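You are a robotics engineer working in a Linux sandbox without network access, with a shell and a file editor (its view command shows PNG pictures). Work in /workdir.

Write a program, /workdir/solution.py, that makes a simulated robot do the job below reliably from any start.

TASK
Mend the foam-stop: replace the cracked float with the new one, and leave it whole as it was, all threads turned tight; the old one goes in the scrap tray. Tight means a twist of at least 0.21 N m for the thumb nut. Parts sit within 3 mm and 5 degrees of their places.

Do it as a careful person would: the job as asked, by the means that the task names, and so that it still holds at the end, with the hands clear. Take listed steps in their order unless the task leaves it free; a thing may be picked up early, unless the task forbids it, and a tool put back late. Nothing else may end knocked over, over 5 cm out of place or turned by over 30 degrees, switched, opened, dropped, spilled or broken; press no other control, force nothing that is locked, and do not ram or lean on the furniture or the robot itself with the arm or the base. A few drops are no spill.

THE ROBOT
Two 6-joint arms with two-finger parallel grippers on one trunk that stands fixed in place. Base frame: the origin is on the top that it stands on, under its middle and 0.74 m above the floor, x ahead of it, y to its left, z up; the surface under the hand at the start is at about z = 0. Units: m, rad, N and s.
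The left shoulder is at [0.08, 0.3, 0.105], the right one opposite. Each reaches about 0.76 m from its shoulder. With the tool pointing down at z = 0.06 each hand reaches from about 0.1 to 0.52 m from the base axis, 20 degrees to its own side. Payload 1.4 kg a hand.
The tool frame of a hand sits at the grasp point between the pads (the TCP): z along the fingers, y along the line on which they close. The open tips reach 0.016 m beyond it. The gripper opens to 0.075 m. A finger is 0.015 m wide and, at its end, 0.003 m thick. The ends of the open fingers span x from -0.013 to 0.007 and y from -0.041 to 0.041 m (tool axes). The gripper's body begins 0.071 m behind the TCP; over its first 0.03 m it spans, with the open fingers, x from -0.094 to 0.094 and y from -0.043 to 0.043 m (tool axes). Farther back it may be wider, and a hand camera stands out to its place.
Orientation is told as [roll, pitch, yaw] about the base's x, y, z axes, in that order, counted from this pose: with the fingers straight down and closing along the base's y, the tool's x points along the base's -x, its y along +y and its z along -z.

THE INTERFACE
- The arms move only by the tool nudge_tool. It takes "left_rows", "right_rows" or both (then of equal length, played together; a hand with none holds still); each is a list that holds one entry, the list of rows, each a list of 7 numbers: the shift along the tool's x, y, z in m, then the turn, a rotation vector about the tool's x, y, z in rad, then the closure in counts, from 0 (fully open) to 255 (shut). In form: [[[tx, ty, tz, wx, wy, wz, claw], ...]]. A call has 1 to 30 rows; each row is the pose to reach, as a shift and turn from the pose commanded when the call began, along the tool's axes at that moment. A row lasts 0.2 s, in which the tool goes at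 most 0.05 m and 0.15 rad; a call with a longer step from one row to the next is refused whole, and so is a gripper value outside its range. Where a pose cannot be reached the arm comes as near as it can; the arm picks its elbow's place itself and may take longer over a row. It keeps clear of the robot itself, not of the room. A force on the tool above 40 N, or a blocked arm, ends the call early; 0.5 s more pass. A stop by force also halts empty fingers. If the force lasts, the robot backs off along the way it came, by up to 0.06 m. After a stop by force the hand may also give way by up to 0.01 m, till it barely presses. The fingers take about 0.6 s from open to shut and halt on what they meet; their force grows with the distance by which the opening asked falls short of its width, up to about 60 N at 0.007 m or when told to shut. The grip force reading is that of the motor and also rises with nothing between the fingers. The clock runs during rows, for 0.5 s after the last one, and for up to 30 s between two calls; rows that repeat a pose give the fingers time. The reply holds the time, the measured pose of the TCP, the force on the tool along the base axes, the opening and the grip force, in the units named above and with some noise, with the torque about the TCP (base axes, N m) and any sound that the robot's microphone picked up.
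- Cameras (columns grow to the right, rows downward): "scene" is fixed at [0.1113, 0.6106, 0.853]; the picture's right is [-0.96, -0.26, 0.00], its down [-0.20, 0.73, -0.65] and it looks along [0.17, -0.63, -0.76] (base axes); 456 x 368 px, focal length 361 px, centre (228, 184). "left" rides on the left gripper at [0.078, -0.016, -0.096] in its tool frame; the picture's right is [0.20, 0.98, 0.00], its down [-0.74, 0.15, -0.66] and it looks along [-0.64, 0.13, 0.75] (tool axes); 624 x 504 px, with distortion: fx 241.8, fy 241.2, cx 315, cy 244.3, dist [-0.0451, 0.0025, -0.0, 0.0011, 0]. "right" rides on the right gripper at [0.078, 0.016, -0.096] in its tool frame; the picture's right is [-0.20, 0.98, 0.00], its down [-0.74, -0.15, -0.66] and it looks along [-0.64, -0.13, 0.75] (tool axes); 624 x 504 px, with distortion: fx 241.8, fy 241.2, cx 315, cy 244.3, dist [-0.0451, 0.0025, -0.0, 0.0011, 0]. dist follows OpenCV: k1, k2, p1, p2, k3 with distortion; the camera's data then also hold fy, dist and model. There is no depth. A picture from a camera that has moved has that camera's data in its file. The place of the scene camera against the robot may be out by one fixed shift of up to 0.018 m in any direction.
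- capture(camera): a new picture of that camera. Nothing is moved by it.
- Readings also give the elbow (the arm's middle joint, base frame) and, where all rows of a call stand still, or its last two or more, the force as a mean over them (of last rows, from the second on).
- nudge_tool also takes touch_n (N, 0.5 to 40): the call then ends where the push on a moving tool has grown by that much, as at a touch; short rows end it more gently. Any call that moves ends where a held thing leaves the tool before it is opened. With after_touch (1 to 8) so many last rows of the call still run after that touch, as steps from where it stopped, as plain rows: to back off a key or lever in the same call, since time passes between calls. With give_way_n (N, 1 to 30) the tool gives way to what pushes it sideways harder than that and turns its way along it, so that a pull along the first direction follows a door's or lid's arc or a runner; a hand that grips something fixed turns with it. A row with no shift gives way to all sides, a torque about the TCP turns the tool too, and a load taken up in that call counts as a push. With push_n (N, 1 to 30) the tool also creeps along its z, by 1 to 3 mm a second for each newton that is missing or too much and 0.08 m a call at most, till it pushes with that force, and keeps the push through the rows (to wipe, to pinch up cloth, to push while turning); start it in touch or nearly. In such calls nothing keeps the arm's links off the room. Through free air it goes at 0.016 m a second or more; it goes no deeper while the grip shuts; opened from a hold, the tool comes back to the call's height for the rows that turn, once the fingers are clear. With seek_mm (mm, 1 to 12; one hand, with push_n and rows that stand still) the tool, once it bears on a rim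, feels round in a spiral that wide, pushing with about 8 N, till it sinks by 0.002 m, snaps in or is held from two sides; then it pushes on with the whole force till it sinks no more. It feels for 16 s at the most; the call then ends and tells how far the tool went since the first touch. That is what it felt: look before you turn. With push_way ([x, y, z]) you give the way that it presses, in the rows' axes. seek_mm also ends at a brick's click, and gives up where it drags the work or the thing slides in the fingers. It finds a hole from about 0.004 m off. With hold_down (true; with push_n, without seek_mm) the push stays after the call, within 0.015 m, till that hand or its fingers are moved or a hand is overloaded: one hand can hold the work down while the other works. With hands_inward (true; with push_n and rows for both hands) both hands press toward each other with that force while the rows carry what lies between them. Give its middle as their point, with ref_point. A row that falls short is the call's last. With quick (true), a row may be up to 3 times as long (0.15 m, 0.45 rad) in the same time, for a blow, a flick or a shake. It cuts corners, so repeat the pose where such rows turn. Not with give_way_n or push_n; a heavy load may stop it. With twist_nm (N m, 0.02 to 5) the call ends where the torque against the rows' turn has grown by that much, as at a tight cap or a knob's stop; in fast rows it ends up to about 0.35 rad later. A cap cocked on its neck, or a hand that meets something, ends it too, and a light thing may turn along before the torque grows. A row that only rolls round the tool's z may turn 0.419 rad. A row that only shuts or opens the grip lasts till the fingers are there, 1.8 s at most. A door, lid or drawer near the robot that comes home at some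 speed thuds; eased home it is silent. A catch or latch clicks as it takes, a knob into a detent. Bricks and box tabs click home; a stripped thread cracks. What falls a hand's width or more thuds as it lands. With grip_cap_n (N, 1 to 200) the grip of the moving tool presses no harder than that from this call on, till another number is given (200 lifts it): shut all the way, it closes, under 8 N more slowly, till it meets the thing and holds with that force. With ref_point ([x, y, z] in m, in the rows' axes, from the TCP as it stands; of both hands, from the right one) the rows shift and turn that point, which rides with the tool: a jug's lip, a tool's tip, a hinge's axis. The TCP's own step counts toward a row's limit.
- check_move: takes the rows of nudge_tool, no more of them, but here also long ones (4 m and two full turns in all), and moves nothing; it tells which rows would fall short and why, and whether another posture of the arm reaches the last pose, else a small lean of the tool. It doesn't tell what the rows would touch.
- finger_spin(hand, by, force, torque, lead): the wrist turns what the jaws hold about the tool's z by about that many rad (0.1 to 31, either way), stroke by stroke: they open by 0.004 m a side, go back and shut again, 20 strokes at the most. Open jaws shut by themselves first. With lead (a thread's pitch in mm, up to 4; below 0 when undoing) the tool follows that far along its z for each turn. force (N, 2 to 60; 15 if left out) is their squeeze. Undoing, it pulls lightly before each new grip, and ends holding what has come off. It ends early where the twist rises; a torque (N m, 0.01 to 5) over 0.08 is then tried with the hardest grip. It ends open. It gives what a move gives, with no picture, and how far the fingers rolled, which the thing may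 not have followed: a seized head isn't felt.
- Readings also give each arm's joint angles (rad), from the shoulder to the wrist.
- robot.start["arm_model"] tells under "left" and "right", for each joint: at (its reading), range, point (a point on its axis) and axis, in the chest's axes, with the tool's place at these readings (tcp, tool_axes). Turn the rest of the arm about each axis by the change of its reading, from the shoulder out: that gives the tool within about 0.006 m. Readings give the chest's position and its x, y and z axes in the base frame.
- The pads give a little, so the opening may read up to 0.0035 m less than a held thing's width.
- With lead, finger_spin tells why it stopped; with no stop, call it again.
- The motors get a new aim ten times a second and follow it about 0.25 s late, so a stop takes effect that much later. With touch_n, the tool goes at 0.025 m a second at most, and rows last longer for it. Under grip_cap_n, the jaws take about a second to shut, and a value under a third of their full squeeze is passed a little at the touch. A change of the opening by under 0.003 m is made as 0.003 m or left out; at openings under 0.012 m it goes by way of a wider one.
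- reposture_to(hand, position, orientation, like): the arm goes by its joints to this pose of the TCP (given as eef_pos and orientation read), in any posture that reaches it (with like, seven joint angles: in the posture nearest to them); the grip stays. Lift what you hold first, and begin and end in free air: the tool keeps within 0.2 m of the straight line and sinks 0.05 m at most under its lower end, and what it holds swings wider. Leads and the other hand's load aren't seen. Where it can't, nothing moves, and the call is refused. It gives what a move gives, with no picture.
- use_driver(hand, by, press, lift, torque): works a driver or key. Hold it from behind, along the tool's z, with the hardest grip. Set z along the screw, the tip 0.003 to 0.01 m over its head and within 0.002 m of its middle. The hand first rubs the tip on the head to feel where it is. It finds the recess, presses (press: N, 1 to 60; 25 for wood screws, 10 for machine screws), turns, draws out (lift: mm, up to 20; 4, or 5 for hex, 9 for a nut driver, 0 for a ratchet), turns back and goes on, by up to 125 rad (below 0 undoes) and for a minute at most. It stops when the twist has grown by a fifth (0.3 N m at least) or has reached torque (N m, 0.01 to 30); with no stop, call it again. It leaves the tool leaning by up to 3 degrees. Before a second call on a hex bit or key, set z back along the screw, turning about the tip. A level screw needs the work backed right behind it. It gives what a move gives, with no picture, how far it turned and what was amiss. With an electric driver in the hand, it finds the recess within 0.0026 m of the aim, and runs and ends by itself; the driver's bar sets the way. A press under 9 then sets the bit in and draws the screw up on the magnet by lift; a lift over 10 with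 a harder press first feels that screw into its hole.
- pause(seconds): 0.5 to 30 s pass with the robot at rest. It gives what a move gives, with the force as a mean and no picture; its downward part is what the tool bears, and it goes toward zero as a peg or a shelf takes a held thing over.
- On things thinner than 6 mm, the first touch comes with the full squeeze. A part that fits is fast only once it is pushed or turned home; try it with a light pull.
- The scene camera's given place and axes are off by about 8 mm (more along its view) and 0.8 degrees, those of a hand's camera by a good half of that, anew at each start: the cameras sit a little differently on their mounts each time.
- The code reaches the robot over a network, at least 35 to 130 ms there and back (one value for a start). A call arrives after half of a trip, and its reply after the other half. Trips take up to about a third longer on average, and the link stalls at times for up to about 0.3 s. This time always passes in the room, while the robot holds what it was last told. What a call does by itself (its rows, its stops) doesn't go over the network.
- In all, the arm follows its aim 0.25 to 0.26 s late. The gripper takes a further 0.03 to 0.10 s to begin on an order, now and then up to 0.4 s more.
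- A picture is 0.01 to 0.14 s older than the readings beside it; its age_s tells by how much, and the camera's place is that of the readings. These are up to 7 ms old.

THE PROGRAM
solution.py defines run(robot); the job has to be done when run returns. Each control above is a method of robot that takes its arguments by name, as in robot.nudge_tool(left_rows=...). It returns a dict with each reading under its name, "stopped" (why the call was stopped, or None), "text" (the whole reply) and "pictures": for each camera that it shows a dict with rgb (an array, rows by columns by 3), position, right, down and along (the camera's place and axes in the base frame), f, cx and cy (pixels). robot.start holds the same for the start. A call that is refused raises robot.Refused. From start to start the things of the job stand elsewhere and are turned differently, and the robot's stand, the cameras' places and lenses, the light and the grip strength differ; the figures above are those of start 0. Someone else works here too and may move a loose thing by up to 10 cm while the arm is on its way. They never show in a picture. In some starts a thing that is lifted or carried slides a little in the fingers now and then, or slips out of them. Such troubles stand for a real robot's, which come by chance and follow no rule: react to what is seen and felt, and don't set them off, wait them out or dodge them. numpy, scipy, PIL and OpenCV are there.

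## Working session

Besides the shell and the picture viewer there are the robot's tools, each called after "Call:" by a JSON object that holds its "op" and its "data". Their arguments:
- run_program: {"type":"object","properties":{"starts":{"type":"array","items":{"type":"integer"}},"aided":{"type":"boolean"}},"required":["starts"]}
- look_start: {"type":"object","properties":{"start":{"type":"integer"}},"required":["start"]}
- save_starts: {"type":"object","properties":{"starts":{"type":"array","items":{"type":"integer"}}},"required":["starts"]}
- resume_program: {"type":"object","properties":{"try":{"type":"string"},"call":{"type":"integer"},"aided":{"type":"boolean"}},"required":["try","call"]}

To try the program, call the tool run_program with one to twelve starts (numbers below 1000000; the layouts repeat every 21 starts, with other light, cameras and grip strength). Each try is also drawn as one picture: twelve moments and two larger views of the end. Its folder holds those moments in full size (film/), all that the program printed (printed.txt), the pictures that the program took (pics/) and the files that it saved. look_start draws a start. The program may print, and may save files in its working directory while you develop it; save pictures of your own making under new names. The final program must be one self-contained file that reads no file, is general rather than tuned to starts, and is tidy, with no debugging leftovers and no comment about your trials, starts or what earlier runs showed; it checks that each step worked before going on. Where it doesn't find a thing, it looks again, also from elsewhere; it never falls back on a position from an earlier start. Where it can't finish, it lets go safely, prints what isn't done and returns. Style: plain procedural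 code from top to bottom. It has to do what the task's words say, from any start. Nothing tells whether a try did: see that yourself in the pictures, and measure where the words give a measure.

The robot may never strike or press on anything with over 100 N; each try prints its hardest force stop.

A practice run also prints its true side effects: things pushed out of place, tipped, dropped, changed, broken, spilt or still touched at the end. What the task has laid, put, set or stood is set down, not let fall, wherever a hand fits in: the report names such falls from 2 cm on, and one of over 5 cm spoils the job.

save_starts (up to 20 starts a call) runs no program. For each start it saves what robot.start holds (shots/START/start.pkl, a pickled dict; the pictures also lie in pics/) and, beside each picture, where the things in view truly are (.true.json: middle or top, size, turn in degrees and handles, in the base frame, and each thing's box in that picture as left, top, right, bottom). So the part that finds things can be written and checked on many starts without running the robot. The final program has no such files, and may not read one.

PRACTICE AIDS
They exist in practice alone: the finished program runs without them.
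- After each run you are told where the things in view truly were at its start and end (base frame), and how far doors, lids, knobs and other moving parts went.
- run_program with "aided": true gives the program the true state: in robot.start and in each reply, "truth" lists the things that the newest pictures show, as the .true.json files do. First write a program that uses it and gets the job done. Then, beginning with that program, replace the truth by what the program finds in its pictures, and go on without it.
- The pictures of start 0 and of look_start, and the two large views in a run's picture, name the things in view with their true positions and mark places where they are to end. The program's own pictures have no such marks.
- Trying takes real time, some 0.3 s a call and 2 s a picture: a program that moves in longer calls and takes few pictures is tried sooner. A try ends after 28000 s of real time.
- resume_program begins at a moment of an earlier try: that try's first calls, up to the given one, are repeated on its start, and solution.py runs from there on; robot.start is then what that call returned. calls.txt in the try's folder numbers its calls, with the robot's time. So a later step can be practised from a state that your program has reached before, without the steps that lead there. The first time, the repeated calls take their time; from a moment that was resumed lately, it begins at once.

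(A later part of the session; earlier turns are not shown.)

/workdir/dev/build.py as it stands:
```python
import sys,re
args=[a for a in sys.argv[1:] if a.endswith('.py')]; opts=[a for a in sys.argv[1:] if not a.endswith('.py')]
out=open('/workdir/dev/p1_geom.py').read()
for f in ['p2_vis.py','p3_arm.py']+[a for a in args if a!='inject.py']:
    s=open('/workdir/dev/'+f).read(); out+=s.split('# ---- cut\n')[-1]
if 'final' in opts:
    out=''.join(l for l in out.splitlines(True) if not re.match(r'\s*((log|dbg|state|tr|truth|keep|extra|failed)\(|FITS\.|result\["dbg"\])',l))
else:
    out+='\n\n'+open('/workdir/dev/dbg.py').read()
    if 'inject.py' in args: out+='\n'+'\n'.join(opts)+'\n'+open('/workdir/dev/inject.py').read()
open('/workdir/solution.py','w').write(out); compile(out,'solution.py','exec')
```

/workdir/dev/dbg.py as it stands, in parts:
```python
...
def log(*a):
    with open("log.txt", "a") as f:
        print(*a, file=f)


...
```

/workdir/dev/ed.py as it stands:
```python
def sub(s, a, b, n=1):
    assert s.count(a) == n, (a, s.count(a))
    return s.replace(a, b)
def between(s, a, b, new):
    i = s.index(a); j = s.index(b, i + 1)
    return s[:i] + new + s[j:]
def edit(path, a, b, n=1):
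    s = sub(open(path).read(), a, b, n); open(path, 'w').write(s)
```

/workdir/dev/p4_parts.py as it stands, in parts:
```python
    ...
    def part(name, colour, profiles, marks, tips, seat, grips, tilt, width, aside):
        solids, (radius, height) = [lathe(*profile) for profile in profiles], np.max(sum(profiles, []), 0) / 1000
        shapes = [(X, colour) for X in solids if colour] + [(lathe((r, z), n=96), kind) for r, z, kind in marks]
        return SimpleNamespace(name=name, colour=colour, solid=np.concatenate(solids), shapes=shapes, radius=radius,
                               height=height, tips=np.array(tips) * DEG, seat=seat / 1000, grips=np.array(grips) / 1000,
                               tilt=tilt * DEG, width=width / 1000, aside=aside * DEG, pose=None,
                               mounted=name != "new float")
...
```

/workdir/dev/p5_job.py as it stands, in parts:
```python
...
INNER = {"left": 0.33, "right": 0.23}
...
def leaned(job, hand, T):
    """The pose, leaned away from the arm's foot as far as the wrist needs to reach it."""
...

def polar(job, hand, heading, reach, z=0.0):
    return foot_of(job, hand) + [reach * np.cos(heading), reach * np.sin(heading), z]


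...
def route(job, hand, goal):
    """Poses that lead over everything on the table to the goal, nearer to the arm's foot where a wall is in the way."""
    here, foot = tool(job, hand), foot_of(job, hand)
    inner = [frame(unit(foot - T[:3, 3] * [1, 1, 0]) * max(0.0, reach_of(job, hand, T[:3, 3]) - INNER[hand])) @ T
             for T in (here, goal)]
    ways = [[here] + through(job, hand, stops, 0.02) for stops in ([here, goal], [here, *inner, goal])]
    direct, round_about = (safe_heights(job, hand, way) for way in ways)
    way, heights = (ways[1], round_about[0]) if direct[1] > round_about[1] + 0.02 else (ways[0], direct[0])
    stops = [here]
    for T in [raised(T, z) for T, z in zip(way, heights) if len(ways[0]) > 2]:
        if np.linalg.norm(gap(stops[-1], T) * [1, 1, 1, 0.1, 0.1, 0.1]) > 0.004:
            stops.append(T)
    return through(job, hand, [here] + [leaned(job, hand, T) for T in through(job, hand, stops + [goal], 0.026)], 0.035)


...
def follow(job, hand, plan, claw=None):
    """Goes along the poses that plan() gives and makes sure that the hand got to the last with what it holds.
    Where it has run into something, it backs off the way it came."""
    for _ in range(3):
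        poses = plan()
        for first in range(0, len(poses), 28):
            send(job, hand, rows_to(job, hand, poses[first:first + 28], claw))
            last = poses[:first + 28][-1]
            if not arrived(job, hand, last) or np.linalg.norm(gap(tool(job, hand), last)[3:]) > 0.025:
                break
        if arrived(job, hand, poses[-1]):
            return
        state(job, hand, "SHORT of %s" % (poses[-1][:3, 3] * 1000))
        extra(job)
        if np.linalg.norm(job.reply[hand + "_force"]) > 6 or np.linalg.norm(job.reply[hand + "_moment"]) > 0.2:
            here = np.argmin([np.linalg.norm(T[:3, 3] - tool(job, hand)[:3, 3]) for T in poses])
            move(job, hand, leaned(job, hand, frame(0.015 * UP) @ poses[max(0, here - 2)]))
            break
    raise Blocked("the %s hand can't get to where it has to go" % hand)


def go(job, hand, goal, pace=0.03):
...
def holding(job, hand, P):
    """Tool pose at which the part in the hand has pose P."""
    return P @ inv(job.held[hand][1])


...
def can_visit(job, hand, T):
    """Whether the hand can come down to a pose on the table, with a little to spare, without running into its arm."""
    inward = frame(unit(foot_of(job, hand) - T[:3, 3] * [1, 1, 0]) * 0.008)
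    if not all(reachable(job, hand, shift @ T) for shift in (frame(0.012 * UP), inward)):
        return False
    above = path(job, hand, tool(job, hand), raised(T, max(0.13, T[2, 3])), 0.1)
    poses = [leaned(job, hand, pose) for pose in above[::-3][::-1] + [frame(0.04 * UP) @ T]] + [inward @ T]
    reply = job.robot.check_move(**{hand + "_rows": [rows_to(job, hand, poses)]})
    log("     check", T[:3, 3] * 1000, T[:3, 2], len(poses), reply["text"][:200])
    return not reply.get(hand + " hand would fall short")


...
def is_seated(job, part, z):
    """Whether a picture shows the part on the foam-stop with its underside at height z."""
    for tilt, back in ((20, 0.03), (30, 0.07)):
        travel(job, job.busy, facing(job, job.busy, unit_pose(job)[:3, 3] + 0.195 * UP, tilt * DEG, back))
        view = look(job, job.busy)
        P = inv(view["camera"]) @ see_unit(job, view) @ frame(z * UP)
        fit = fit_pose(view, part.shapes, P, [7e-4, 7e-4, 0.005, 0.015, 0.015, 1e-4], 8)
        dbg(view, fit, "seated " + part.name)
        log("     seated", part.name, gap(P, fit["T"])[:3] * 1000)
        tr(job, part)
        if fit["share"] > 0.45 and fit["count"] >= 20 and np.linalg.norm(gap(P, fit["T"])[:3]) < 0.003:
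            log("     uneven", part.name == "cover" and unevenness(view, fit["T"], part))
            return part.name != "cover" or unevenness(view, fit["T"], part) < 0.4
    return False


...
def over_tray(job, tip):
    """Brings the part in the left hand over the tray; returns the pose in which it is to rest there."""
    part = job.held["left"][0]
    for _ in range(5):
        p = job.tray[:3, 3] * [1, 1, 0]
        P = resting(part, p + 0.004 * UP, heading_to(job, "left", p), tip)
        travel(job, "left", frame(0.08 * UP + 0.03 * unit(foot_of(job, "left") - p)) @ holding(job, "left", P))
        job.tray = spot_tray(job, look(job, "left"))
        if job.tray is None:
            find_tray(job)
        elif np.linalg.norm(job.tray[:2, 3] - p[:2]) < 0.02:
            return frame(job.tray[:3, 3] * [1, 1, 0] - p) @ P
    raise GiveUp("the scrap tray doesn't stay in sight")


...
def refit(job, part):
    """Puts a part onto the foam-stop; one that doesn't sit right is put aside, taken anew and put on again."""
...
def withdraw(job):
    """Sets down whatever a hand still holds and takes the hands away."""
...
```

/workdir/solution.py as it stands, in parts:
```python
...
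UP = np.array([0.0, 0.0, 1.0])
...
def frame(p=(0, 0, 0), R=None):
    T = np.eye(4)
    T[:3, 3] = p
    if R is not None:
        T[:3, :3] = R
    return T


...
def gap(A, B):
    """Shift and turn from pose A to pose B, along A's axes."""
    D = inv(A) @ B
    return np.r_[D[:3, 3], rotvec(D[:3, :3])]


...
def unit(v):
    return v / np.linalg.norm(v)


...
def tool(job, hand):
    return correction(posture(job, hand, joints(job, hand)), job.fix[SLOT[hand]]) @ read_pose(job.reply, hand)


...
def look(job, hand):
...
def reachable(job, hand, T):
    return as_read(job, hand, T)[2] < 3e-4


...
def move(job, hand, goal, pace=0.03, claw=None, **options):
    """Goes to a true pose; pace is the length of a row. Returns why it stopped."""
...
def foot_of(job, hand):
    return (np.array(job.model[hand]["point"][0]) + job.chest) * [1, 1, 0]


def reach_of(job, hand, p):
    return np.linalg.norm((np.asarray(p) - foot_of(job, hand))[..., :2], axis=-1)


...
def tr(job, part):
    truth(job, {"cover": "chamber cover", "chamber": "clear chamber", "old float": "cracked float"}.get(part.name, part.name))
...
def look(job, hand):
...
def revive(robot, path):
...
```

View /tmp/a.png

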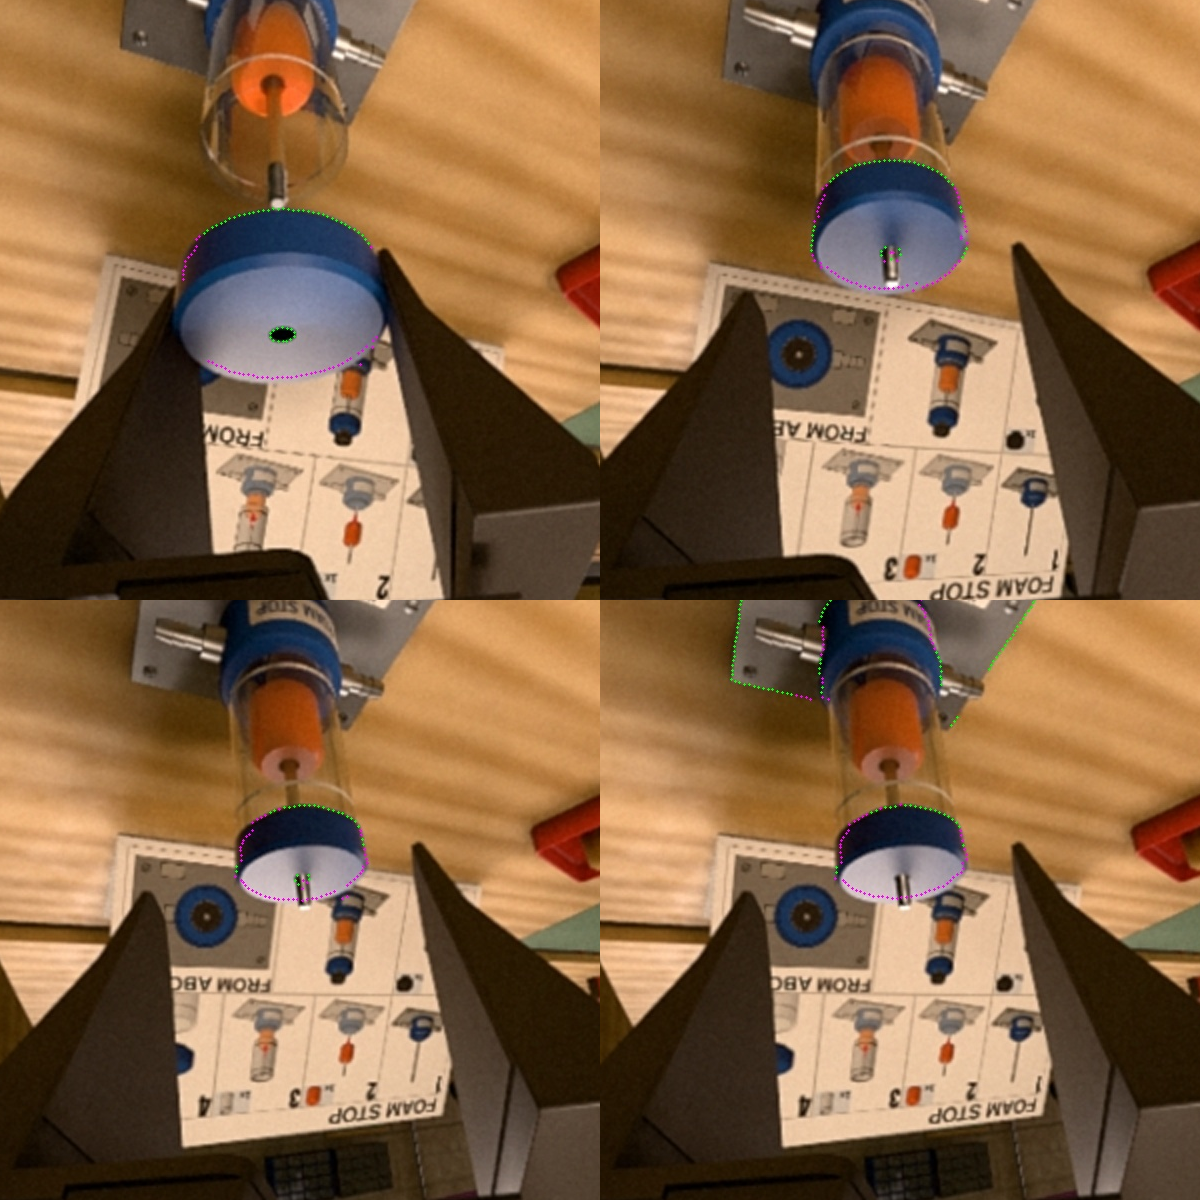

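```bash
cd /workdir/dev; cat > s1.py <<'E'
import glob,re,numpy as np
Z={'cover':.137,'chamber':.087,'new float':.07,'old float':.07,'thumb nut':.158}
R={}
for d in sorted(glob.glob('/workdir/runs/0[2-9][0-9]_start*')):
    if int(d.split('/')[-1][:3])<24: continue
    try: L=open(d+'/log.txt').read().splitlines()
    except: continue
    for i,l in enumerate(L):
        m=re.match(r'  fit (\d+) seated (.*) \[\((.*), (\d+)\)\]',l)
        if not m: continue
        off=np.array(L[i+1].split('[')[1].split(']')[0].split(),float)
        t=re.match(r'.*TRUE.*(\[.*\]) yaw (\S+) tilt (\S+)',L[i+2]) if i+2<len(L) else None
        c=np.array(eval(t[1])) if t else None
        on=c is not None and min(np.hypot(c[0]-x,c[1]-y) for x,y in ((.295,-.152),(.295,-.102),(.245,-.152)))<.004 and (abs(c[2]-Z[m[2]])<.003 or m[2]=='thumb nut' and c[2]>.155)
        R.setdefault((m[2],bool(on)),[]).append((float(m[3]),int(m[4]),round(np.linalg.norm(off),1),d[14:],m[1],None if c is None else (list(c),t[3])))
for k in sorted(R):
    r=sorted(R[k],key=lambda x:x[0] if k[1] else -x[0]); print(k,len(r))
    for x in r[:9]: print('    ',x)
E
python3 s1.py | sed 's/np.float64//g' | cut -c1-150
```

```text
('chamber', False) 18
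     (0.82, 56, (1.1), '031_start15', '41', None)
     (0.81, 55, (0.9), '034_start30', '57', None)
     (0.33, 24, (1.7), '034_start30', '46', ([(0.389), (-0.263), (0.027)], '90'))
     (0.32, 23, (1.2), '032_start29', '35', ([(0.383), (-0.355), (0.027)], '90'))
     (0.31, 22, (1.5), '034_start36', '45', ([(0.306), (-0.287), (0.027)], '90'))
     (0.29, 21, (1.6), '032_start17', '47', ([(0.357), (-0.414), (0.027)], '90'))
     (0.26, 19, (1.3), '032_start25', '47', ([(0.381), (-0.204), (0.027)], '90'))
     (0.26, 19, (1.6), '032_start28', '55', ([(0.223), (-0.487), (0.026)], '90'))
     (0.25, 18, (1.2), '024_start12', '46', ([(0.144), (-0.303), (0.026)], '90'))
('chamber', True) 56
     (0.68, 46, (0.4), '034_start37', '45', ([(0.245), (-0.153), (0.087)], '0'))
     (0.69, 47, (0.2), '032_start26', '53', ([(0.295), (-0.102), (0.087)], '0'))
     (0.69, 47, (0.7), '046_start37', '52', ([(0.245), (-0.152), (0.087)], '0'))
     (0.73, 51, (0.4), '030_start15', '34', ([(0.295), (-0.152), (0.087)], '0'))
     (0.73, 51, (1.9), '035_start0', '12', ([(0.296), (-0.152), (0.087)], '0'))
     (0.73, 51, (0.6), '037_start0', '16', ([(0.295), (-0.153), (0.087)], '0'))
     (0.73, 51, (1.9), '042_start1003', '45', ([(0.246), (-0.152), (0.087)], '0'))
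     (0.74, 52, (1.9), '024_start13', '47', ([(0.296), (-0.152), (0.087)], '0'))
     (0.74, 50, (0.1), '032_start26', '55', ([(0.295), (-0.102), (0.087)], '0'))
('cover', False) 7
     (0.77, 82, (2.7), '032_start23', '60', ([(0.296), (-0.152), (0.144)], '180'))
     (0.06, 5, (2.6), '032_start19', '61', ([(0.249), (-0.294), (0.012)], '180'))
     (0.04, 4, (3.7), '032_start23', '46', ([(0.22), (-0.219), (0.014)], '174'))
     (0.04, 3, (5.8), '032_start28', '48', ([(0.437), (-0.265), (0.012)], '0'))
     (0.03, 3, (3.7), '032_start28', '46', ([(0.437), (-0.265), (0.012)], '0'))
     (0.02, 2, (0.8), '032_start19', '59', ([(0.249), (-0.294), (0.012)], '180'))
     (0.02, 2, (2.9), '032_start23', '48', ([(0.22), (-0.219), (0.014)], '174'))
('cover', True) 61
     (0.31, 26, (1.3), '047_start53', '65', ([(0.296), (-0.152), (0.137)], '0'))
     (0.33, 26, (1.7), '046_start41', '50', ([(0.295), (-0.152), (0.137)], '0'))
     (0.33, 28, (1.3), '047_start53', '56', ([(0.295), (-0.152), (0.137)], '0'))
     (0.38, 30, (1.5), '046_start41', '59', ([(0.296), (-0.152), (0.137)], '0'))
     (0.4, 42, (0.4), '047_start53', '63', ([(0.296), (-0.152), (0.137)], '0'))
     (0.41, 32, (1.1), '046_start41', '72', ([(0.295), (-0.152), (0.137)], '0'))
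     (0.42, 41, (0.2), '046_start41', '70', ([(0.295), (-0.152), (0.137)], '0'))
     (0.43, 43, (0.2), '046_start41', '48', ([(0.295), (-0.152), (0.137)], '0'))
     (0.43, 45, (0.3), '047_start53', '54', ([(0.295), (-0.152), (0.137)], '0'))
('new float', False) 21
     (0.69, 50, (1.8), '031_start15', '36', None)
     (0.08, 6, (7.0), '047_start55', '39', ([(-0.047), (-0.189), (0.017)], '90'))
     (0.07, 5, (4.7), '030_start18', '36', ([(0.22), (-0.377), (0.017)], '90'))
     (0.06, 5, (5.4), '032_start26', '40', ([(0.481), (-0.472), (0.02)], '0'))
     (0.06, 4, (9.4), '032_start26', '42', ([(0.481), (-0.472), (0.02)], '0'))
     (0.06, 4, (5.4), '032_start29', '69', ([(0.898), (-0.947), (-0.723)], '90'))
     (0.06, 5, (1.8), '034_start32', '69', ([(0.08), (-0.348), (0.017)], '90'))
     (0.05, 3, (4.0), '034_start32', '71', ([(0.08), (-0.348), (0.017)], '90'))
     (0.05, 4, (7.9), '034_start35', '38', ([(0.419), (-0.28), (0.02)], '180'))
('new float', True) 55
     (0.49, 38, (2.1), '030_start18', '51', ([(0.245), (-0.153), (0.07)], '0'))
     (0.52, 41, (1.7), '034_start35', '47', ([(0.294), (-0.102), (0.07)], '180'))
     (0.53, 39, (1.9), '042_start1006', '40', ([(0.295), (-0.153), (0.07)], '0'))
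     (0.55, 42, (0.6), '047_start53', '44', ([(0.294), (-0.153), (0.07)], '0'))
     (0.56, 41, (1.0), '042_start1003', '40', ([(0.245), (-0.152), (0.07)], '0'))
     (0.58, 42, (0.6), '046_start1003', '40', ([(0.245), (-0.153), (0.07)], '0'))
     (0.58, 45, (2.3), '046_start42', '38', ([(0.294), (-0.153), (0.07)], '0'))
     (0.58, 45, (0.8), '047_start57', '40', ([(0.295), (-0.153), (0.07)], '0'))
     (0.59, 45, (0.7), '047_start56', '40', ([(0.296), (-0.102), (0.07)], '0'))
('thumb nut', False) 42
     (0.16, 9, (2.8), '025_start0', '33', ([(-0.023), (0.376), (0.016)], '90'))
     (0.15, 8, (1.1), '026_start13', '2', ([(0.288), (-0.134), (0.163)], '90'))
     (0.11, 6, (1.7), '025_start0', '3', ([(0.394), (-0.211), (0.01)], '180'))
     (0.09, 5, (3.4), '025_start0', '16', ([(0.19), (-0.22), (0.01)], '180'))
     (0.09, 5, (0.4), '025_start0', '141', ([(-0.023), (0.376), (0.016)], '90'))
     (0.09, 5, (3.6), '025_start0', '168', ([(-0.023), (0.376), (0.016)], '90'))
     (0.09, 5, (3.6), '025_start0', '330', ([(-0.023), (0.376), (0.016)], '90'))
     (0.09, 5, (7.8), '034_start32', '29', ([(0.387), (-0.246), (0.016)], '90'))
     (0.08, 4, (13.4), '025_start0', '18', ([(0.19), (-0.22), (0.01)], '180'))
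('thumb nut', True) 62
     (0.42, 28, (0.3), '024_start7', '89', ([(0.295), (-0.152), (0.158)], '0'))
     (0.46, 23, (0.5), '032_start27', '53', ([(0.295), (-0.152), (0.158)], '0'))
     (0.46, 24, (0.5), '042_start1003', '55', ([(0.245), (-0.152), (0.158)], '0'))
     (0.47, 27, (0.4), '034_start35', '62', ([(0.295), (-0.102), (0.158)], '0'))
     (0.48, 26, (0.3), '024_start7', '91', ([(0.295), (-0.152), (0.158)], '0'))
     (0.48, 25, (0.4), '046_start1003', '55', ([(0.245), (-0.152), (0.158)], '0'))
     (0.5, 26, (0.3), '046_start41', '92', ([(0.295), (-0.152), (0.158)], '0'))
     (0.5, 28, (0.4), '046_start42', '53', ([(0.295), (-0.152), (0.158)], '0'))
     (0.53, 29, (0.6), '047_start49', '75', ([(0.295), (-0.152), (0.158)], '0'))
```

```bash
cd /workdir/dev; python3 - <<'E'
from ed import *
edit('p5_job.py','''def polar(job, hand, heading, reach, z=0.0):''','''def drawn_in(job, hand, T, by):
    """The pose, shifted toward the arm's foot."""
    return frame(unit(foot_of(job, hand) - T[:3, 3] * [1, 1, 0]) * by) @ T


def polar(job, hand, heading, reach, z=0.0):''')
edit('p5_job.py','''    here, foot = tool(job, hand), foot_of(job, hand)
    inner = [frame(unit(foot - T[:3, 3] * [1, 1, 0]) * max(0.0, reach_of(job, hand, T[:3, 3]) - INNER[hand])) @ T
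             for T in (here, goal)]
''','''    here = tool(job, hand)
    inner = [drawn_in(job, hand, T, max(0.0, reach_of(job, hand, T[:3, 3]) - INNER[hand])) for T in (here, goal)]
''')
edit('p5_job.py','''    Where it has run into something, it backs off the way it came."""''','''    Where it has run into something, it backs off the way it came; where the robot itself is in the way, it draws in."""''')
edit('p5_job.py','''            move(job, hand, leaned(job, hand, frame(0.015 * UP) @ poses[max(0, here - 2)]))
            break
''','''            move(job, hand, leaned(job, hand, frame(0.015 * UP) @ poses[max(0, here - 2)]))
            break
        if "would meet" in job.reply["text"] and reach_of(job, hand, tool(job, hand)[:3, 3]) > INNER[hand] + 0.05:
            move(job, hand, drawn_in(job, hand, tool(job, hand), 0.05))
''')
edit('p5_job.py','''    inward = frame(unit(foot_of(job, hand) - T[:3, 3] * [1, 1, 0]) * 0.008)
    if not all(reachable(job, hand, shift @ T) for shift in (frame(0.012 * UP), inward)):
''','''    inward = drawn_in(job, hand, T, 0.008)
    if not (reachable(job, hand, frame(0.012 * UP) @ T) and reachable(job, hand, inward)):
''')
edit('p5_job.py','''[frame(0.04 * UP) @ T]] + [inward @ T]''','''[frame(0.04 * UP) @ T]] + [inward]''')
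edit('p5_job.py','''frame(0.08 * UP + 0.03 * unit(foot_of(job, "left") - p)) @ holding(job, "left", P))''','''drawn_in(job, "left", frame(0.08 * UP) @ holding(job, "left", P), 0.03))''')
edit('p5_job.py','''        if fit["share"] > 0.45 and fit["count"] >= 20 and np.linalg.norm(gap(P, fit["T"])[:3]) < 0.003:
''','''        clear = fit["share"] > (0.27 if part.colour else 0.5) and fit["count"] >= 18
        if clear and np.linalg.norm(gap(P, fit["T"])[:3]) < 0.003:
''')
E
awk '$2>328 && $2<334' ../runs/047_start55/calls.txt | cut -c1-100
cat > r2.py <<'E'
# ---- cut


def run(robot):
    job = revive(robot, "/workdir/runs/047_start55/refit_new_float.pkl")
    nut, cover, chamber, old, new = job.parts
    look(job, "left"); tr(job, new)
    try:
        refit(job, new)
    except Lost:
        log("lost")
    withdraw(job)
E
python3 build.py p4_parts.py p5_job.py r2.py; grep -n "^def run" ../solution.py
```

```text
198 328.2 s nudge_tool
199 331.7 s nudge_tool
200 331.8 s capture
1836:def run(robot):
1867:def run(robot):
```

Call:
{"op": "resume_program", "data": {"try": "047_start55", "call": 200, "aided": true}}

```text
start 55: the program ran to its end; ended at 374 s after 58 calls; force stops 0; side effects: none; picture: runs/048_start55/film.png
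truly, at the start (base frame, m): new float middle [0.19, -0.186, 0.02], turned 128.0 degrees; clear chamber middle [0.295, -0.152, 0.087], turned -90.0 degrees; chamber cover middle [0.295, -0.152, 0.136], turned -90.0 degrees; thumb nut middle [0.295, -0.152, 0.158], turned -90.0 degrees; cracked float middle [0.295, -0.152, 0.07], turned -90.0 degrees; scrap tray top [0.353, 0.297, 0.004], turned -88.0 degrees; scrap tray middle [0.353, 0.297, 0.015], turned -88.0 degrees; leaflet middle [0.486, -0.24, 0.133], turned -101.0 degrees; cup of pale blue paint middle [0.155, 0.128, 0.045], turned -78.0 degrees
truly, at the end (base frame, m): new float middle [0.102, -0.13, 0.017], turned 114.0 degrees; clear chamber middle [0.334, -0.498, 0.045], turned -159.0 degrees; chamber cover middle [0.257, -0.428, 0.012], turned -160.0 degrees; thumb nut middle [0.291, -0.275, 0.01], turned -1.0 degrees; cracked float middle [0.359, 0.297, 0.024], turned -28.0 degrees; scrap tray middle [0.353, 0.297, 0.015], turned -88.0 degrees; cup of pale blue paint middle [0.155, 0.128, 0.045], turned -78.0 degrees; leaflet middle [0.486, -0.24, 0.133], turned -101.0 degrees
```

```bash
cd /workdir/dev; grep -v "check" ../runs/048_start55/log.txt | cut -c1-220 | head -50
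```

```text
     TRUE new float [-0.047, -0.189, 0.017] yaw 123.0 tilt 90
t=339 GRIP left new float cost 7.6 z [-0.53 -0.36 -0.77] at [ -50.08 -189.5    20.33] after 1.5707963267948966
  fit 1 new float [(0.84, 104)]
  sighted new float [ -43.11 -190.1     0.  ] [33.03 90.  ] 0.15
     TRUE new float [-0.047, -0.189, 0.017] yaw 123.0 tilt 90
t=354 feel 20.3 left [ -45.03 -192.12   22.56] tilt 40.2 y_z 0.2 open 0.0582 grip 0.0 F [-0.5, 0.1, 1.0] M [0.01, -0.02, 0.03] None
t=358 shut on new float left [ -45.43 -192.42   21.15] tilt 40.4 y_z 0.2 open 0.0314 grip 21.0 F [-1.1, 1.0, 1.3] M [0.03, 0.0, 0.02] None
t=358 PUT new float [275.13  31.37   0.  ] z [-0.23 -0.6  -0.76]
t=362 SHORT of [273.97  28.4   61.15] left [ -43.67 -191.98  127.2 ] tilt 39.7 y_z -0.6 open 0.0314 grip 21.7 F [-0.2, 2.1, -1.3] M [-0.01, -0.02, 0.01] None
     TEXT ['left hand out of reach, approached as far as the arm can: row 6 (row 6: the arm would meet the other arm; short by 0.018 m and 0.0 rad)']
t=366 LOST new float left [178.37 -74.16 152.36] tilt 40.3 y_z 0.1 open 0.0163 grip 0.0 F [0.3, 0.0, -0.5] M [-0.01, -0.03, 0.01] stopped in row 14 (left hand): the held thing left the tool; the commanded pose is now the
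     TEXT ['heard: thud', 'stopped in row 14 (left hand): the held thing left the tool; the commanded pose is now the measured one']
lost
```

```bash
cd /workdir/dev; python3 build.py p4_parts.py p5_job.py
```

```text
(no output)
```

Call:
{"op": "run_program", "data": {"starts": [61,62,63,64,65,66,67,68,69,70,71,72], "aided": true}}

```text
start 61: the program ran to its end; ended at 488 s after 295 calls; force stops 0; side effects: none; picture: runs/049_start61/film.png
truly, at the start (base frame, m): new float middle [0.379, -0.423, 0.02], turned 113.0 degrees; clear chamber middle [0.295, -0.152, 0.087], turned -90.0 degrees; chamber cover middle [0.295, -0.152, 0.136], turned -90.0 degrees; thumb nut middle [0.295, -0.152, 0.158], turned -90.0 degrees; cracked float middle [0.295, -0.152, 0.07], turned -90.0 degrees; scrap tray top [0.489, 0.312, 0.004], turned -51.0 degrees; scrap tray middle [0.489, 0.312, 0.015], turned -51.0 degrees; cup of pale blue paint middle [0.155, 0.128, 0.045], turned -78.0 degrees; leaflet middle [0.539, -0.023, 0.133], turned -79.0 degrees
truly, at the end (base frame, m): new float middle [0.296, -0.152, 0.07], turned 167.0 degrees; clear chamber middle [0.295, -0.153, 0.087], turned -87.0 degrees; chamber cover middle [0.295, -0.153, 0.136], turned -49.0 degrees; thumb nut middle [0.295, -0.152, 0.158], turned -77.0 degrees; cracked float middle [0.488, 0.312, 0.024], turned -13.0 degrees; scrap tray top [0.489, 0.312, 0.004], turned -51.0 degrees; scrap tray middle [0.489, 0.312, 0.015], turned -51.0 degrees; cup of pale blue paint middle [0.155, 0.128, 0.045], turned -78.0 degrees; leaflet middle [0.539, -0.023, 0.133], turned -79.0 degrees
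The thumb nut took 6.1 turns and a twist of 0.37 N m.
The new float is in, the thumb nut is tight and the old float is in the scrap tray.

start 62: the program ran to its end; ended at 493 s after 295 calls; force stops 0; side effects: none; picture: runs/049_start62/film.png
truly, at the start (base frame, m): new float middle [0.354, -0.321, 0.02], turned -164.0 degrees; clear chamber middle [0.295, -0.152, 0.087], turned -90.0 degrees; chamber cover middle [0.295, -0.152, 0.136], turned -90.0 degrees; thumb nut middle [0.295, -0.152, 0.158], turned -90.0 degrees; cracked float middle [0.295, -0.152, 0.07], turned -90.0 degrees; scrap tray top [0.459, 0.33, 0.004], turned -79.0 degrees; scrap tray middle [0.459, 0.33, 0.015], turned -79.0 degrees; leaflet middle [0.54, -0.049, 0.133], turned -90.0 degrees; cup of pale blue paint middle [0.155, 0.128, 0.045], turned -78.0 degrees
truly, at the end (base frame, m): new float middle [0.295, -0.153, 0.07], turned -128.0 degrees; clear chamber middle [0.296, -0.152, 0.087], turned -91.0 degrees; chamber cover middle [0.295, -0.151, 0.136], turned -87.0 degrees; thumb nut middle [0.295, -0.152, 0.158], turned -70.0 degrees; cracked float middle [0.461, 0.332, 0.024], turned -23.0 degrees; scrap tray top [0.459, 0.33, 0.004], turned -79.0 degrees; scrap tray middle [0.459, 0.33, 0.015], turned -79.0 degrees; cup of pale blue paint middle [0.155, 0.128, 0.045], turned -78.0 degrees; leaflet middle [0.54, -0.049, 0.133], turned -90.0 degrees
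The thumb nut took 6.1 turns and a twist of 0.41 N m.
The new float is in, the thumb nut is tight and the old float is in the scrap tray.

start 63: the program ran to its end; ended at 514 s after 310 calls; force stops 0; side effects: none; picture: runs/049_start63/film.png
truly, at the start (base frame, m): new float middle [0.405, -0.279, 0.02], turned 111.0 degrees; clear chamber middle [0.295, -0.152, 0.087], turned -90.0 degrees; chamber cover middle [0.295, -0.152, 0.136], turned -90.0 degrees; thumb nut middle [0.295, -0.152, 0.158], turned -90.0 degrees; cracked float middle [0.295, -0.152, 0.07], turned -90.0 degrees; scrap tray top [0.457, 0.327, 0.004], turned -115.0 degrees; scrap tray middle [0.457, 0.327, 0.015], turned -115.0 degrees; cup of pale blue paint middle [0.155, 0.128, 0.045], turned -78.0 degrees; leaflet middle [0.575, -0.016, 0.133], turned -103.0 degrees
truly, at the end (base frame, m): new float middle [0.294, -0.153, 0.07], turned 155.0 degrees; clear chamber middle [0.295, -0.152, 0.087], turned -91.0 degrees; chamber cover middle [0.295, -0.152, 0.136], turned -78.0 degrees; thumb nut middle [0.295, -0.152, 0.158], turned -129.0 degrees; cracked float middle [0.459, 0.328, 0.024], turned -23.0 degrees; scrap tray top [0.457, 0.327, 0.004], turned -115.0 degrees; scrap tray middle [0.457, 0.327, 0.015], turned -115.0 degrees; leaflet middle [0.575, -0.016, 0.133], turned -103.0 degrees
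The thumb nut took 6.2 turns and a twist of 0.48 N m.
The new float is in, the thumb nut is tight and the old float is in the scrap tray.

start 64: the program ran to its end; ended at 547 s after 352 calls; force stops 0; side effects: none; picture: runs/049_start64/film.png
truly, at the start (base frame, m): new float middle [0.24, -0.324, 0.02], turned 42.0 degrees; clear chamber middle [0.295, -0.102, 0.087], turned -90.0 degrees; chamber cover middle [0.295, -0.102, 0.136], turned -90.0 degrees; thumb nut middle [0.295, -0.102, 0.158], turned -90.0 degrees; cracked float middle [0.295, -0.102, 0.07], turned -90.0 degrees; scrap tray top [0.379, 0.266, 0.004], turned -105.0 degrees; scrap tray middle [0.379, 0.266, 0.015], turned -105.0 degrees; leaflet middle [0.533, -0.103, 0.133], turned -88.0 degrees; cup of pale blue paint middle [0.155, 0.178, 0.045], turned -78.0 degrees
truly, at the end (base frame, m): new float middle [0.295, -0.102, 0.07], turned 120.0 degrees; clear chamber middle [0.295, -0.102, 0.087], turned -129.0 degrees; chamber cover middle [0.294, -0.102, 0.136], turned 153.0 degrees; thumb nut middle [0.295, -0.102, 0.158], turned -75.0 degrees; cracked float middle [0.381, 0.266, 0.024], turned -38.0 degrees; scrap tray top [0.379, 0.266, 0.004], turned -105.0 degrees; scrap tray middle [0.379, 0.266, 0.015], turned -105.0 degrees; cup of pale blue paint middle [0.155, 0.178, 0.045], turned -78.0 degrees; leaflet middle [0.533, -0.103, 0.133], turned -88.0 degrees
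The thumb nut took 5.4 turns and a twist of 0.37 N m.
The new float is in, the thumb nut is tight and the old float is in the scrap tray.

start 65: the program ran to its end; ended at 500 s after 295 calls; force stops 0; side effects: none; picture: runs/049_start65/film.png
truly, at the start (base frame, m): new float middle [0.363, -0.302, 0.02], turned 174.0 degrees; clear chamber middle [0.295, -0.152, 0.087], turned -90.0 degrees; chamber cover middle [0.295, -0.152, 0.136], turned -90.0 degrees; thumb nut middle [0.295, -0.152, 0.158], turned -90.0 degrees; cracked float middle [0.295, -0.152, 0.07], turned -90.0 degrees; scrap tray top [0.365, 0.315, 0.004], turned -61.0 degrees; scrap tray middle [0.365, 0.315, 0.015], turned -61.0 degrees; leaflet middle [0.534, -0.163, 0.133], turned -83.0 degrees; cup of pale blue paint middle [0.155, 0.128, 0.045], turned -78.0 degrees
truly, at the end (base frame, m): new float middle [0.295, -0.152, 0.07], turned -154.0 degrees; clear chamber middle [0.296, -0.152, 0.087], turned -90.0 degrees; chamber cover middle [0.295, -0.152, 0.136], turned -105.0 degrees; thumb nut middle [0.295, -0.152, 0.158], turned -97.0 degrees; cracked float middle [0.371, 0.318, 0.024], turned -24.0 degrees; scrap tray top [0.365, 0.315, 0.004], turned -61.0 degrees; scrap tray middle [0.365, 0.315, 0.015], turned -61.0 degrees; cup of pale blue paint middle [0.155, 0.128, 0.045], turned -78.0 degrees; leaflet middle [0.534, -0.163, 0.133], turned -83.0 degrees
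The thumb nut took 6.0 turns and a twist of 0.44 N m.
The new float is in, the thumb nut is tight and the old float is in the scrap tray.

start 66: the program ran to its end; ended at 624 s after 386 calls; force stops 0; side effects: none; picture: runs/049_start66/film.png
truly, at the start (base frame, m): new float middle [0.208, -0.21, 0.02], turned 101.0 degrees; clear chamber middle [0.295, -0.152, 0.087], turned -90.0 degrees; chamber cover middle [0.295, -0.152, 0.136], turned -90.0 degrees; thumb nut middle [0.295, -0.152, 0.158], turned -90.0 degrees; cracked float middle [0.295, -0.152, 0.07], turned -90.0 degrees; scrap tray top [0.437, 0.336, 0.004], turned -76.0 degrees; scrap tray middle [0.437, 0.336, 0.015], turned -76.0 degrees; leaflet middle [0.546, -0.156, 0.133], turned -78.0 degrees; cup of pale blue paint middle [0.155, 0.128, 0.045], turned -78.0 degrees
truly, at the end (base frame, m): new float middle [0.295, -0.153, 0.07], turned 132.0 degrees; clear chamber middle [0.295, -0.152, 0.087], turned -71.0 degrees; chamber cover middle [0.295, -0.152, 0.136], turned -95.0 degrees; thumb nut middle [0.295, -0.152, 0.158], turned -75.0 degrees; cracked float middle [0.429, 0.334, 0.024], turned -9.0 degrees; scrap tray top [0.437, 0.336, 0.004], turned -76.0 degrees; scrap tray middle [0.437, 0.336, 0.015], turned -76.0 degrees; cup of pale blue paint middle [0.155, 0.128, 0.045], turned -78.0 degrees; leaflet middle [0.546, -0.156, 0.133], turned -78.0 degrees
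The chamber has left the fingers.
The cover has left the fingers.
The thumb nut took 6.1 turns and a twist of 0.41 N m.
The new float is in, the thumb nut is tight and the old float is in the scrap tray.

start 67: the program ran to its end; ended at 486 s after 299 calls; force stops 0; side effects: none; picture: runs/049_start67/film.png
truly, at the start (base frame, m): new float middle [0.3, -0.364, 0.02], turned 73.0 degrees; clear chamber middle [0.295, -0.152, 0.087], turned -90.0 degrees; chamber cover middle [0.295, -0.152, 0.136], turned -90.0 degrees; thumb nut middle [0.295, -0.152, 0.158], turned -90.0 degrees; cracked float middle [0.295, -0.152, 0.07], turned -90.0 degrees; scrap tray top [0.354, 0.353, 0.004], turned -92.0 degrees; scrap tray middle [0.354, 0.353, 0.015], turned -92.0 degrees; leaflet middle [0.489, -0.011, 0.133], turned -84.0 degrees; cup of pale blue paint middle [0.155, 0.128, 0.045], turned -78.0 degrees
truly, at the end (base frame, m): new float middle [0.295, -0.152, 0.07], turned 122.0 degrees; clear chamber middle [0.295, -0.152, 0.087], turned -95.0 degrees; chamber cover middle [0.295, -0.152, 0.136], turned -111.0 degrees; thumb nut middle [0.295, -0.152, 0.158], turned -81.0 degrees; cracked float middle [0.355, 0.353, 0.024], turned -17.0 degrees; scrap tray top [0.354, 0.353, 0.004], turned -92.0 degrees; scrap tray middle [0.354, 0.353, 0.015], turned -92.0 degrees; cup of pale blue paint middle [0.155, 0.128, 0.045], turned -78.0 degrees; leaflet middle [0.489, -0.011, 0.133], turned -84.0 degrees
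The thumb nut took 6.0 turns and a twist of 0.40 N m.
The new float is in, the thumb nut is tight and the old float is in the scrap tray.

start 68: the program ran to its end; ended at 480 s after 295 calls; force stops 0; side effects: none; picture: runs/049_start68/film.png
truly, at the start (base frame, m): new float middle [0.282, -0.24, 0.02], turned 80.0 degrees; clear chamber middle [0.295, -0.102, 0.087], turned -90.0 degrees; chamber cover middle [0.295, -0.102, 0.136], turned -90.0 degrees; thumb nut middle [0.295, -0.102, 0.158], turned -90.0 degrees; cracked float middle [0.295, -0.102, 0.07], turned -90.0 degrees; scrap tray top [0.431, 0.332, 0.004], turned -93.0 degrees; scrap tray middle [0.431, 0.332, 0.015], turned -93.0 degrees; leaflet middle [0.573, -0.162, 0.133], turned -82.0 degrees; cup of pale blue paint middle [0.155, 0.178, 0.045], turned -78.0 degrees
truly, at the end (base frame, m): cracked float middle [0.432, 0.335, 0.024], turned -25.0 degrees; scrap tray top [0.431, 0.332, 0.004], turned -93.0 degrees; scrap tray middle [0.431, 0.332, 0.015], turned -93.0 degrees; cup of pale blue paint middle [0.155, 0.178, 0.045], turned -78.0 degrees; leaflet middle [0.573, -0.162, 0.133], turned -82.0 degrees
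The thumb nut took 6.0 turns and a twist of 0.40 N m.
The new float is in, the thumb nut is tight and the old float is in the scrap tray.

start 69: the program ran to its end; ended at 508 s after 297 calls; force stops 0; side effects: none; picture: runs/049_start69/film.png
truly, at the start (base frame, m): new float middle [0.31, -0.034, 0.02], turned -97.0 degrees; clear chamber middle [0.295, -0.152, 0.087], turned -90.0 degrees; chamber cover middle [0.295, -0.152, 0.136], turned -90.0 degrees; thumb nut middle [0.295, -0.152, 0.158], turned -90.0 degrees; cracked float middle [0.295, -0.152, 0.07], turned -90.0 degrees; scrap tray top [0.425, 0.316, 0.004], turned -57.0 degrees; scrap tray middle [0.425, 0.316, 0.015], turned -57.0 degrees; leaflet middle [0.558, -0.14, 0.133], turned -100.0 degrees; cup of pale blue paint middle [0.155, 0.128, 0.045], turned -78.0 degrees
truly, at the end (base frame, m): new float middle [0.295, -0.153, 0.07], turned -97.0 degrees; clear chamber middle [0.294, -0.152, 0.087], turned -91.0 degrees; chamber cover middle [0.295, -0.151, 0.136], turned -128.0 degrees; thumb nut middle [0.295, -0.152, 0.158], turned -85.0 degrees; cracked float middle [0.427, 0.318, 0.024], turned -24.0 degrees; scrap tray top [0.425, 0.316, 0.004], turned -57.0 degrees; scrap tray middle [0.425, 0.316, 0.015], turned -57.0 degrees; cup of pale blue paint middle [0.155, 0.128, 0.045], turned -78.0 degrees; leaflet middle [0.558, -0.14, 0.133], turned -100.0 degrees
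The thumb nut took 6.0 turns and a twist of 0.38 N m.
The new float is in, the thumb nut is tight and the old float is in the scrap tray.

start 70: the program ran to its end; ended at 562 s after 332 calls; force stops 0; side effects: none; picture: runs/049_start70/film.png
truly, at the start (base frame, m): new float middle [0.163, -0.421, 0.02], turned -44.0 degrees; clear chamber middle [0.295, -0.152, 0.087], turned -90.0 degrees; chamber cover middle [0.295, -0.152, 0.136], turned -90.0 degrees; thumb nut middle [0.295, -0.152, 0.158], turned -90.0 degrees; cracked float middle [0.295, -0.152, 0.07], turned -90.0 degrees; scrap tray top [0.427, 0.248, 0.004], turned -110.0 degrees; scrap tray middle [0.427, 0.248, 0.015], turned -110.0 degrees; leaflet middle [0.561, -0.25, 0.133], turned -74.0 degrees; cup of pale blue paint middle [0.155, 0.128, 0.045], turned -78.0 degrees
truly, at the end (base frame, m): new float middle [0.294, -0.152, 0.07], turned 70.0 degrees; clear chamber middle [0.295, -0.151, 0.087], turned -86.0 degrees; chamber cover middle [0.295, -0.151, 0.136], turned -46.0 degrees; thumb nut middle [0.295, -0.152, 0.158], turned -86.0 degrees; cracked float middle [0.432, 0.248, 0.024], turned -33.0 degrees; scrap tray top [0.427, 0.248, 0.004], turned -110.0 degrees; scrap tray middle [0.427, 0.248, 0.015], turned -110.0 degrees; leaflet middle [0.561, -0.25, 0.133], turned -74.0 degrees
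The thumb nut took 6.1 turns and a twist of 0.52 N m.
The new float is in, the thumb nut is tight and the old float is in the scrap tray.

start 71: the program ran to its end; ended at 484 s after 305 calls; force stops 0; side effects: none; picture: runs/049_start71/film.png
truly, at the start (base frame, m): new float middle [0.234, -0.341, 0.02], turned -135.0 degrees; clear chamber middle [0.295, -0.152, 0.087], turned -90.0 degrees; chamber cover middle [0.295, -0.152, 0.136], turned -90.0 degrees; thumb nut middle [0.295, -0.152, 0.158], turned -90.0 degrees; cracked float middle [0.295, -0.152, 0.07], turned -90.0 degrees; scrap tray top [0.417, 0.241, 0.004], turned -61.0 degrees; scrap tray middle [0.417, 0.241, 0.015], turned -61.0 degrees; leaflet middle [0.498, -0.121, 0.133], turned -75.0 degrees; cup of pale blue paint middle [0.155, 0.128, 0.045], turned -78.0 degrees
truly, at the end (base frame, m): new float middle [0.295, -0.152, 0.07], turned -59.0 degrees; clear chamber middle [0.296, -0.152, 0.087], turned -91.0 degrees; chamber cover middle [0.295, -0.152, 0.136], turned -91.0 degrees; thumb nut middle [0.295, -0.152, 0.158], turned -81.0 degrees; cracked float middle [0.418, 0.243, 0.024], turned -36.0 degrees; scrap tray top [0.417, 0.241, 0.004], turned -61.0 degrees; scrap tray middle [0.417, 0.241, 0.015], turned -61.0 degrees; cup of pale blue paint middle [0.155, 0.128, 0.045], turned -78.0 degrees; leaflet middle [0.498, -0.121, 0.133], turned -75.0 degrees
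The thumb nut took 6.0 turns and a twist of 0.38 N m.
The new float is in, the thumb nut is tight and the old float is in the scrap tray.

start 72: the program ran to its end; ended at 645 s after 392 calls; force stops 0; side effects: none; picture: runs/049_start72/film.png
truly, at the start (base frame, m): new float middle [0.219, -0.28, 0.02], turned -73.0 degrees; clear chamber middle [0.295, -0.152, 0.087], turned -90.0 degrees; chamber cover middle [0.295, -0.152, 0.136], turned -90.0 degrees; thumb nut middle [0.295, -0.152, 0.158], turned -90.0 degrees; cracked float middle [0.295, -0.152, 0.07], turned -90.0 degrees; scrap tray top [0.338, 0.245, 0.004], turned -70.0 degrees; scrap tray middle [0.338, 0.245, 0.015], turned -70.0 degrees; cup of pale blue paint middle [0.155, 0.128, 0.045], turned -78.0 degrees; leaflet middle [0.564, -0.004, 0.133], turned -90.0 degrees
truly, at the end (base frame, m): new float middle [0.294, -0.152, 0.07], turned -15.0 degrees; clear chamber middle [0.295, -0.151, 0.087], turned -88.0 degrees; chamber cover middle [0.294, -0.152, 0.136], turned -82.0 degrees; cracked float middle [0.344, 0.244, 0.024], turned -38.0 degrees; scrap tray top [0.338, 0.245, 0.004], turned -70.0 degrees; scrap tray middle [0.338, 0.245, 0.015], turned -70.0 degrees; cup of pale blue paint middle [0.155, 0.128, 0.045], turned -78.0 degrees; leaflet middle [0.564, -0.004, 0.133], turned -90.0 degrees
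The cover has left the fingers.
The thumb nut has left the fingers.
The thumb nut took 6.1 turns and a twist of 0.36 N m.
The new float is in, the thumb nut is tight and the old float is in the scrap tray.
```

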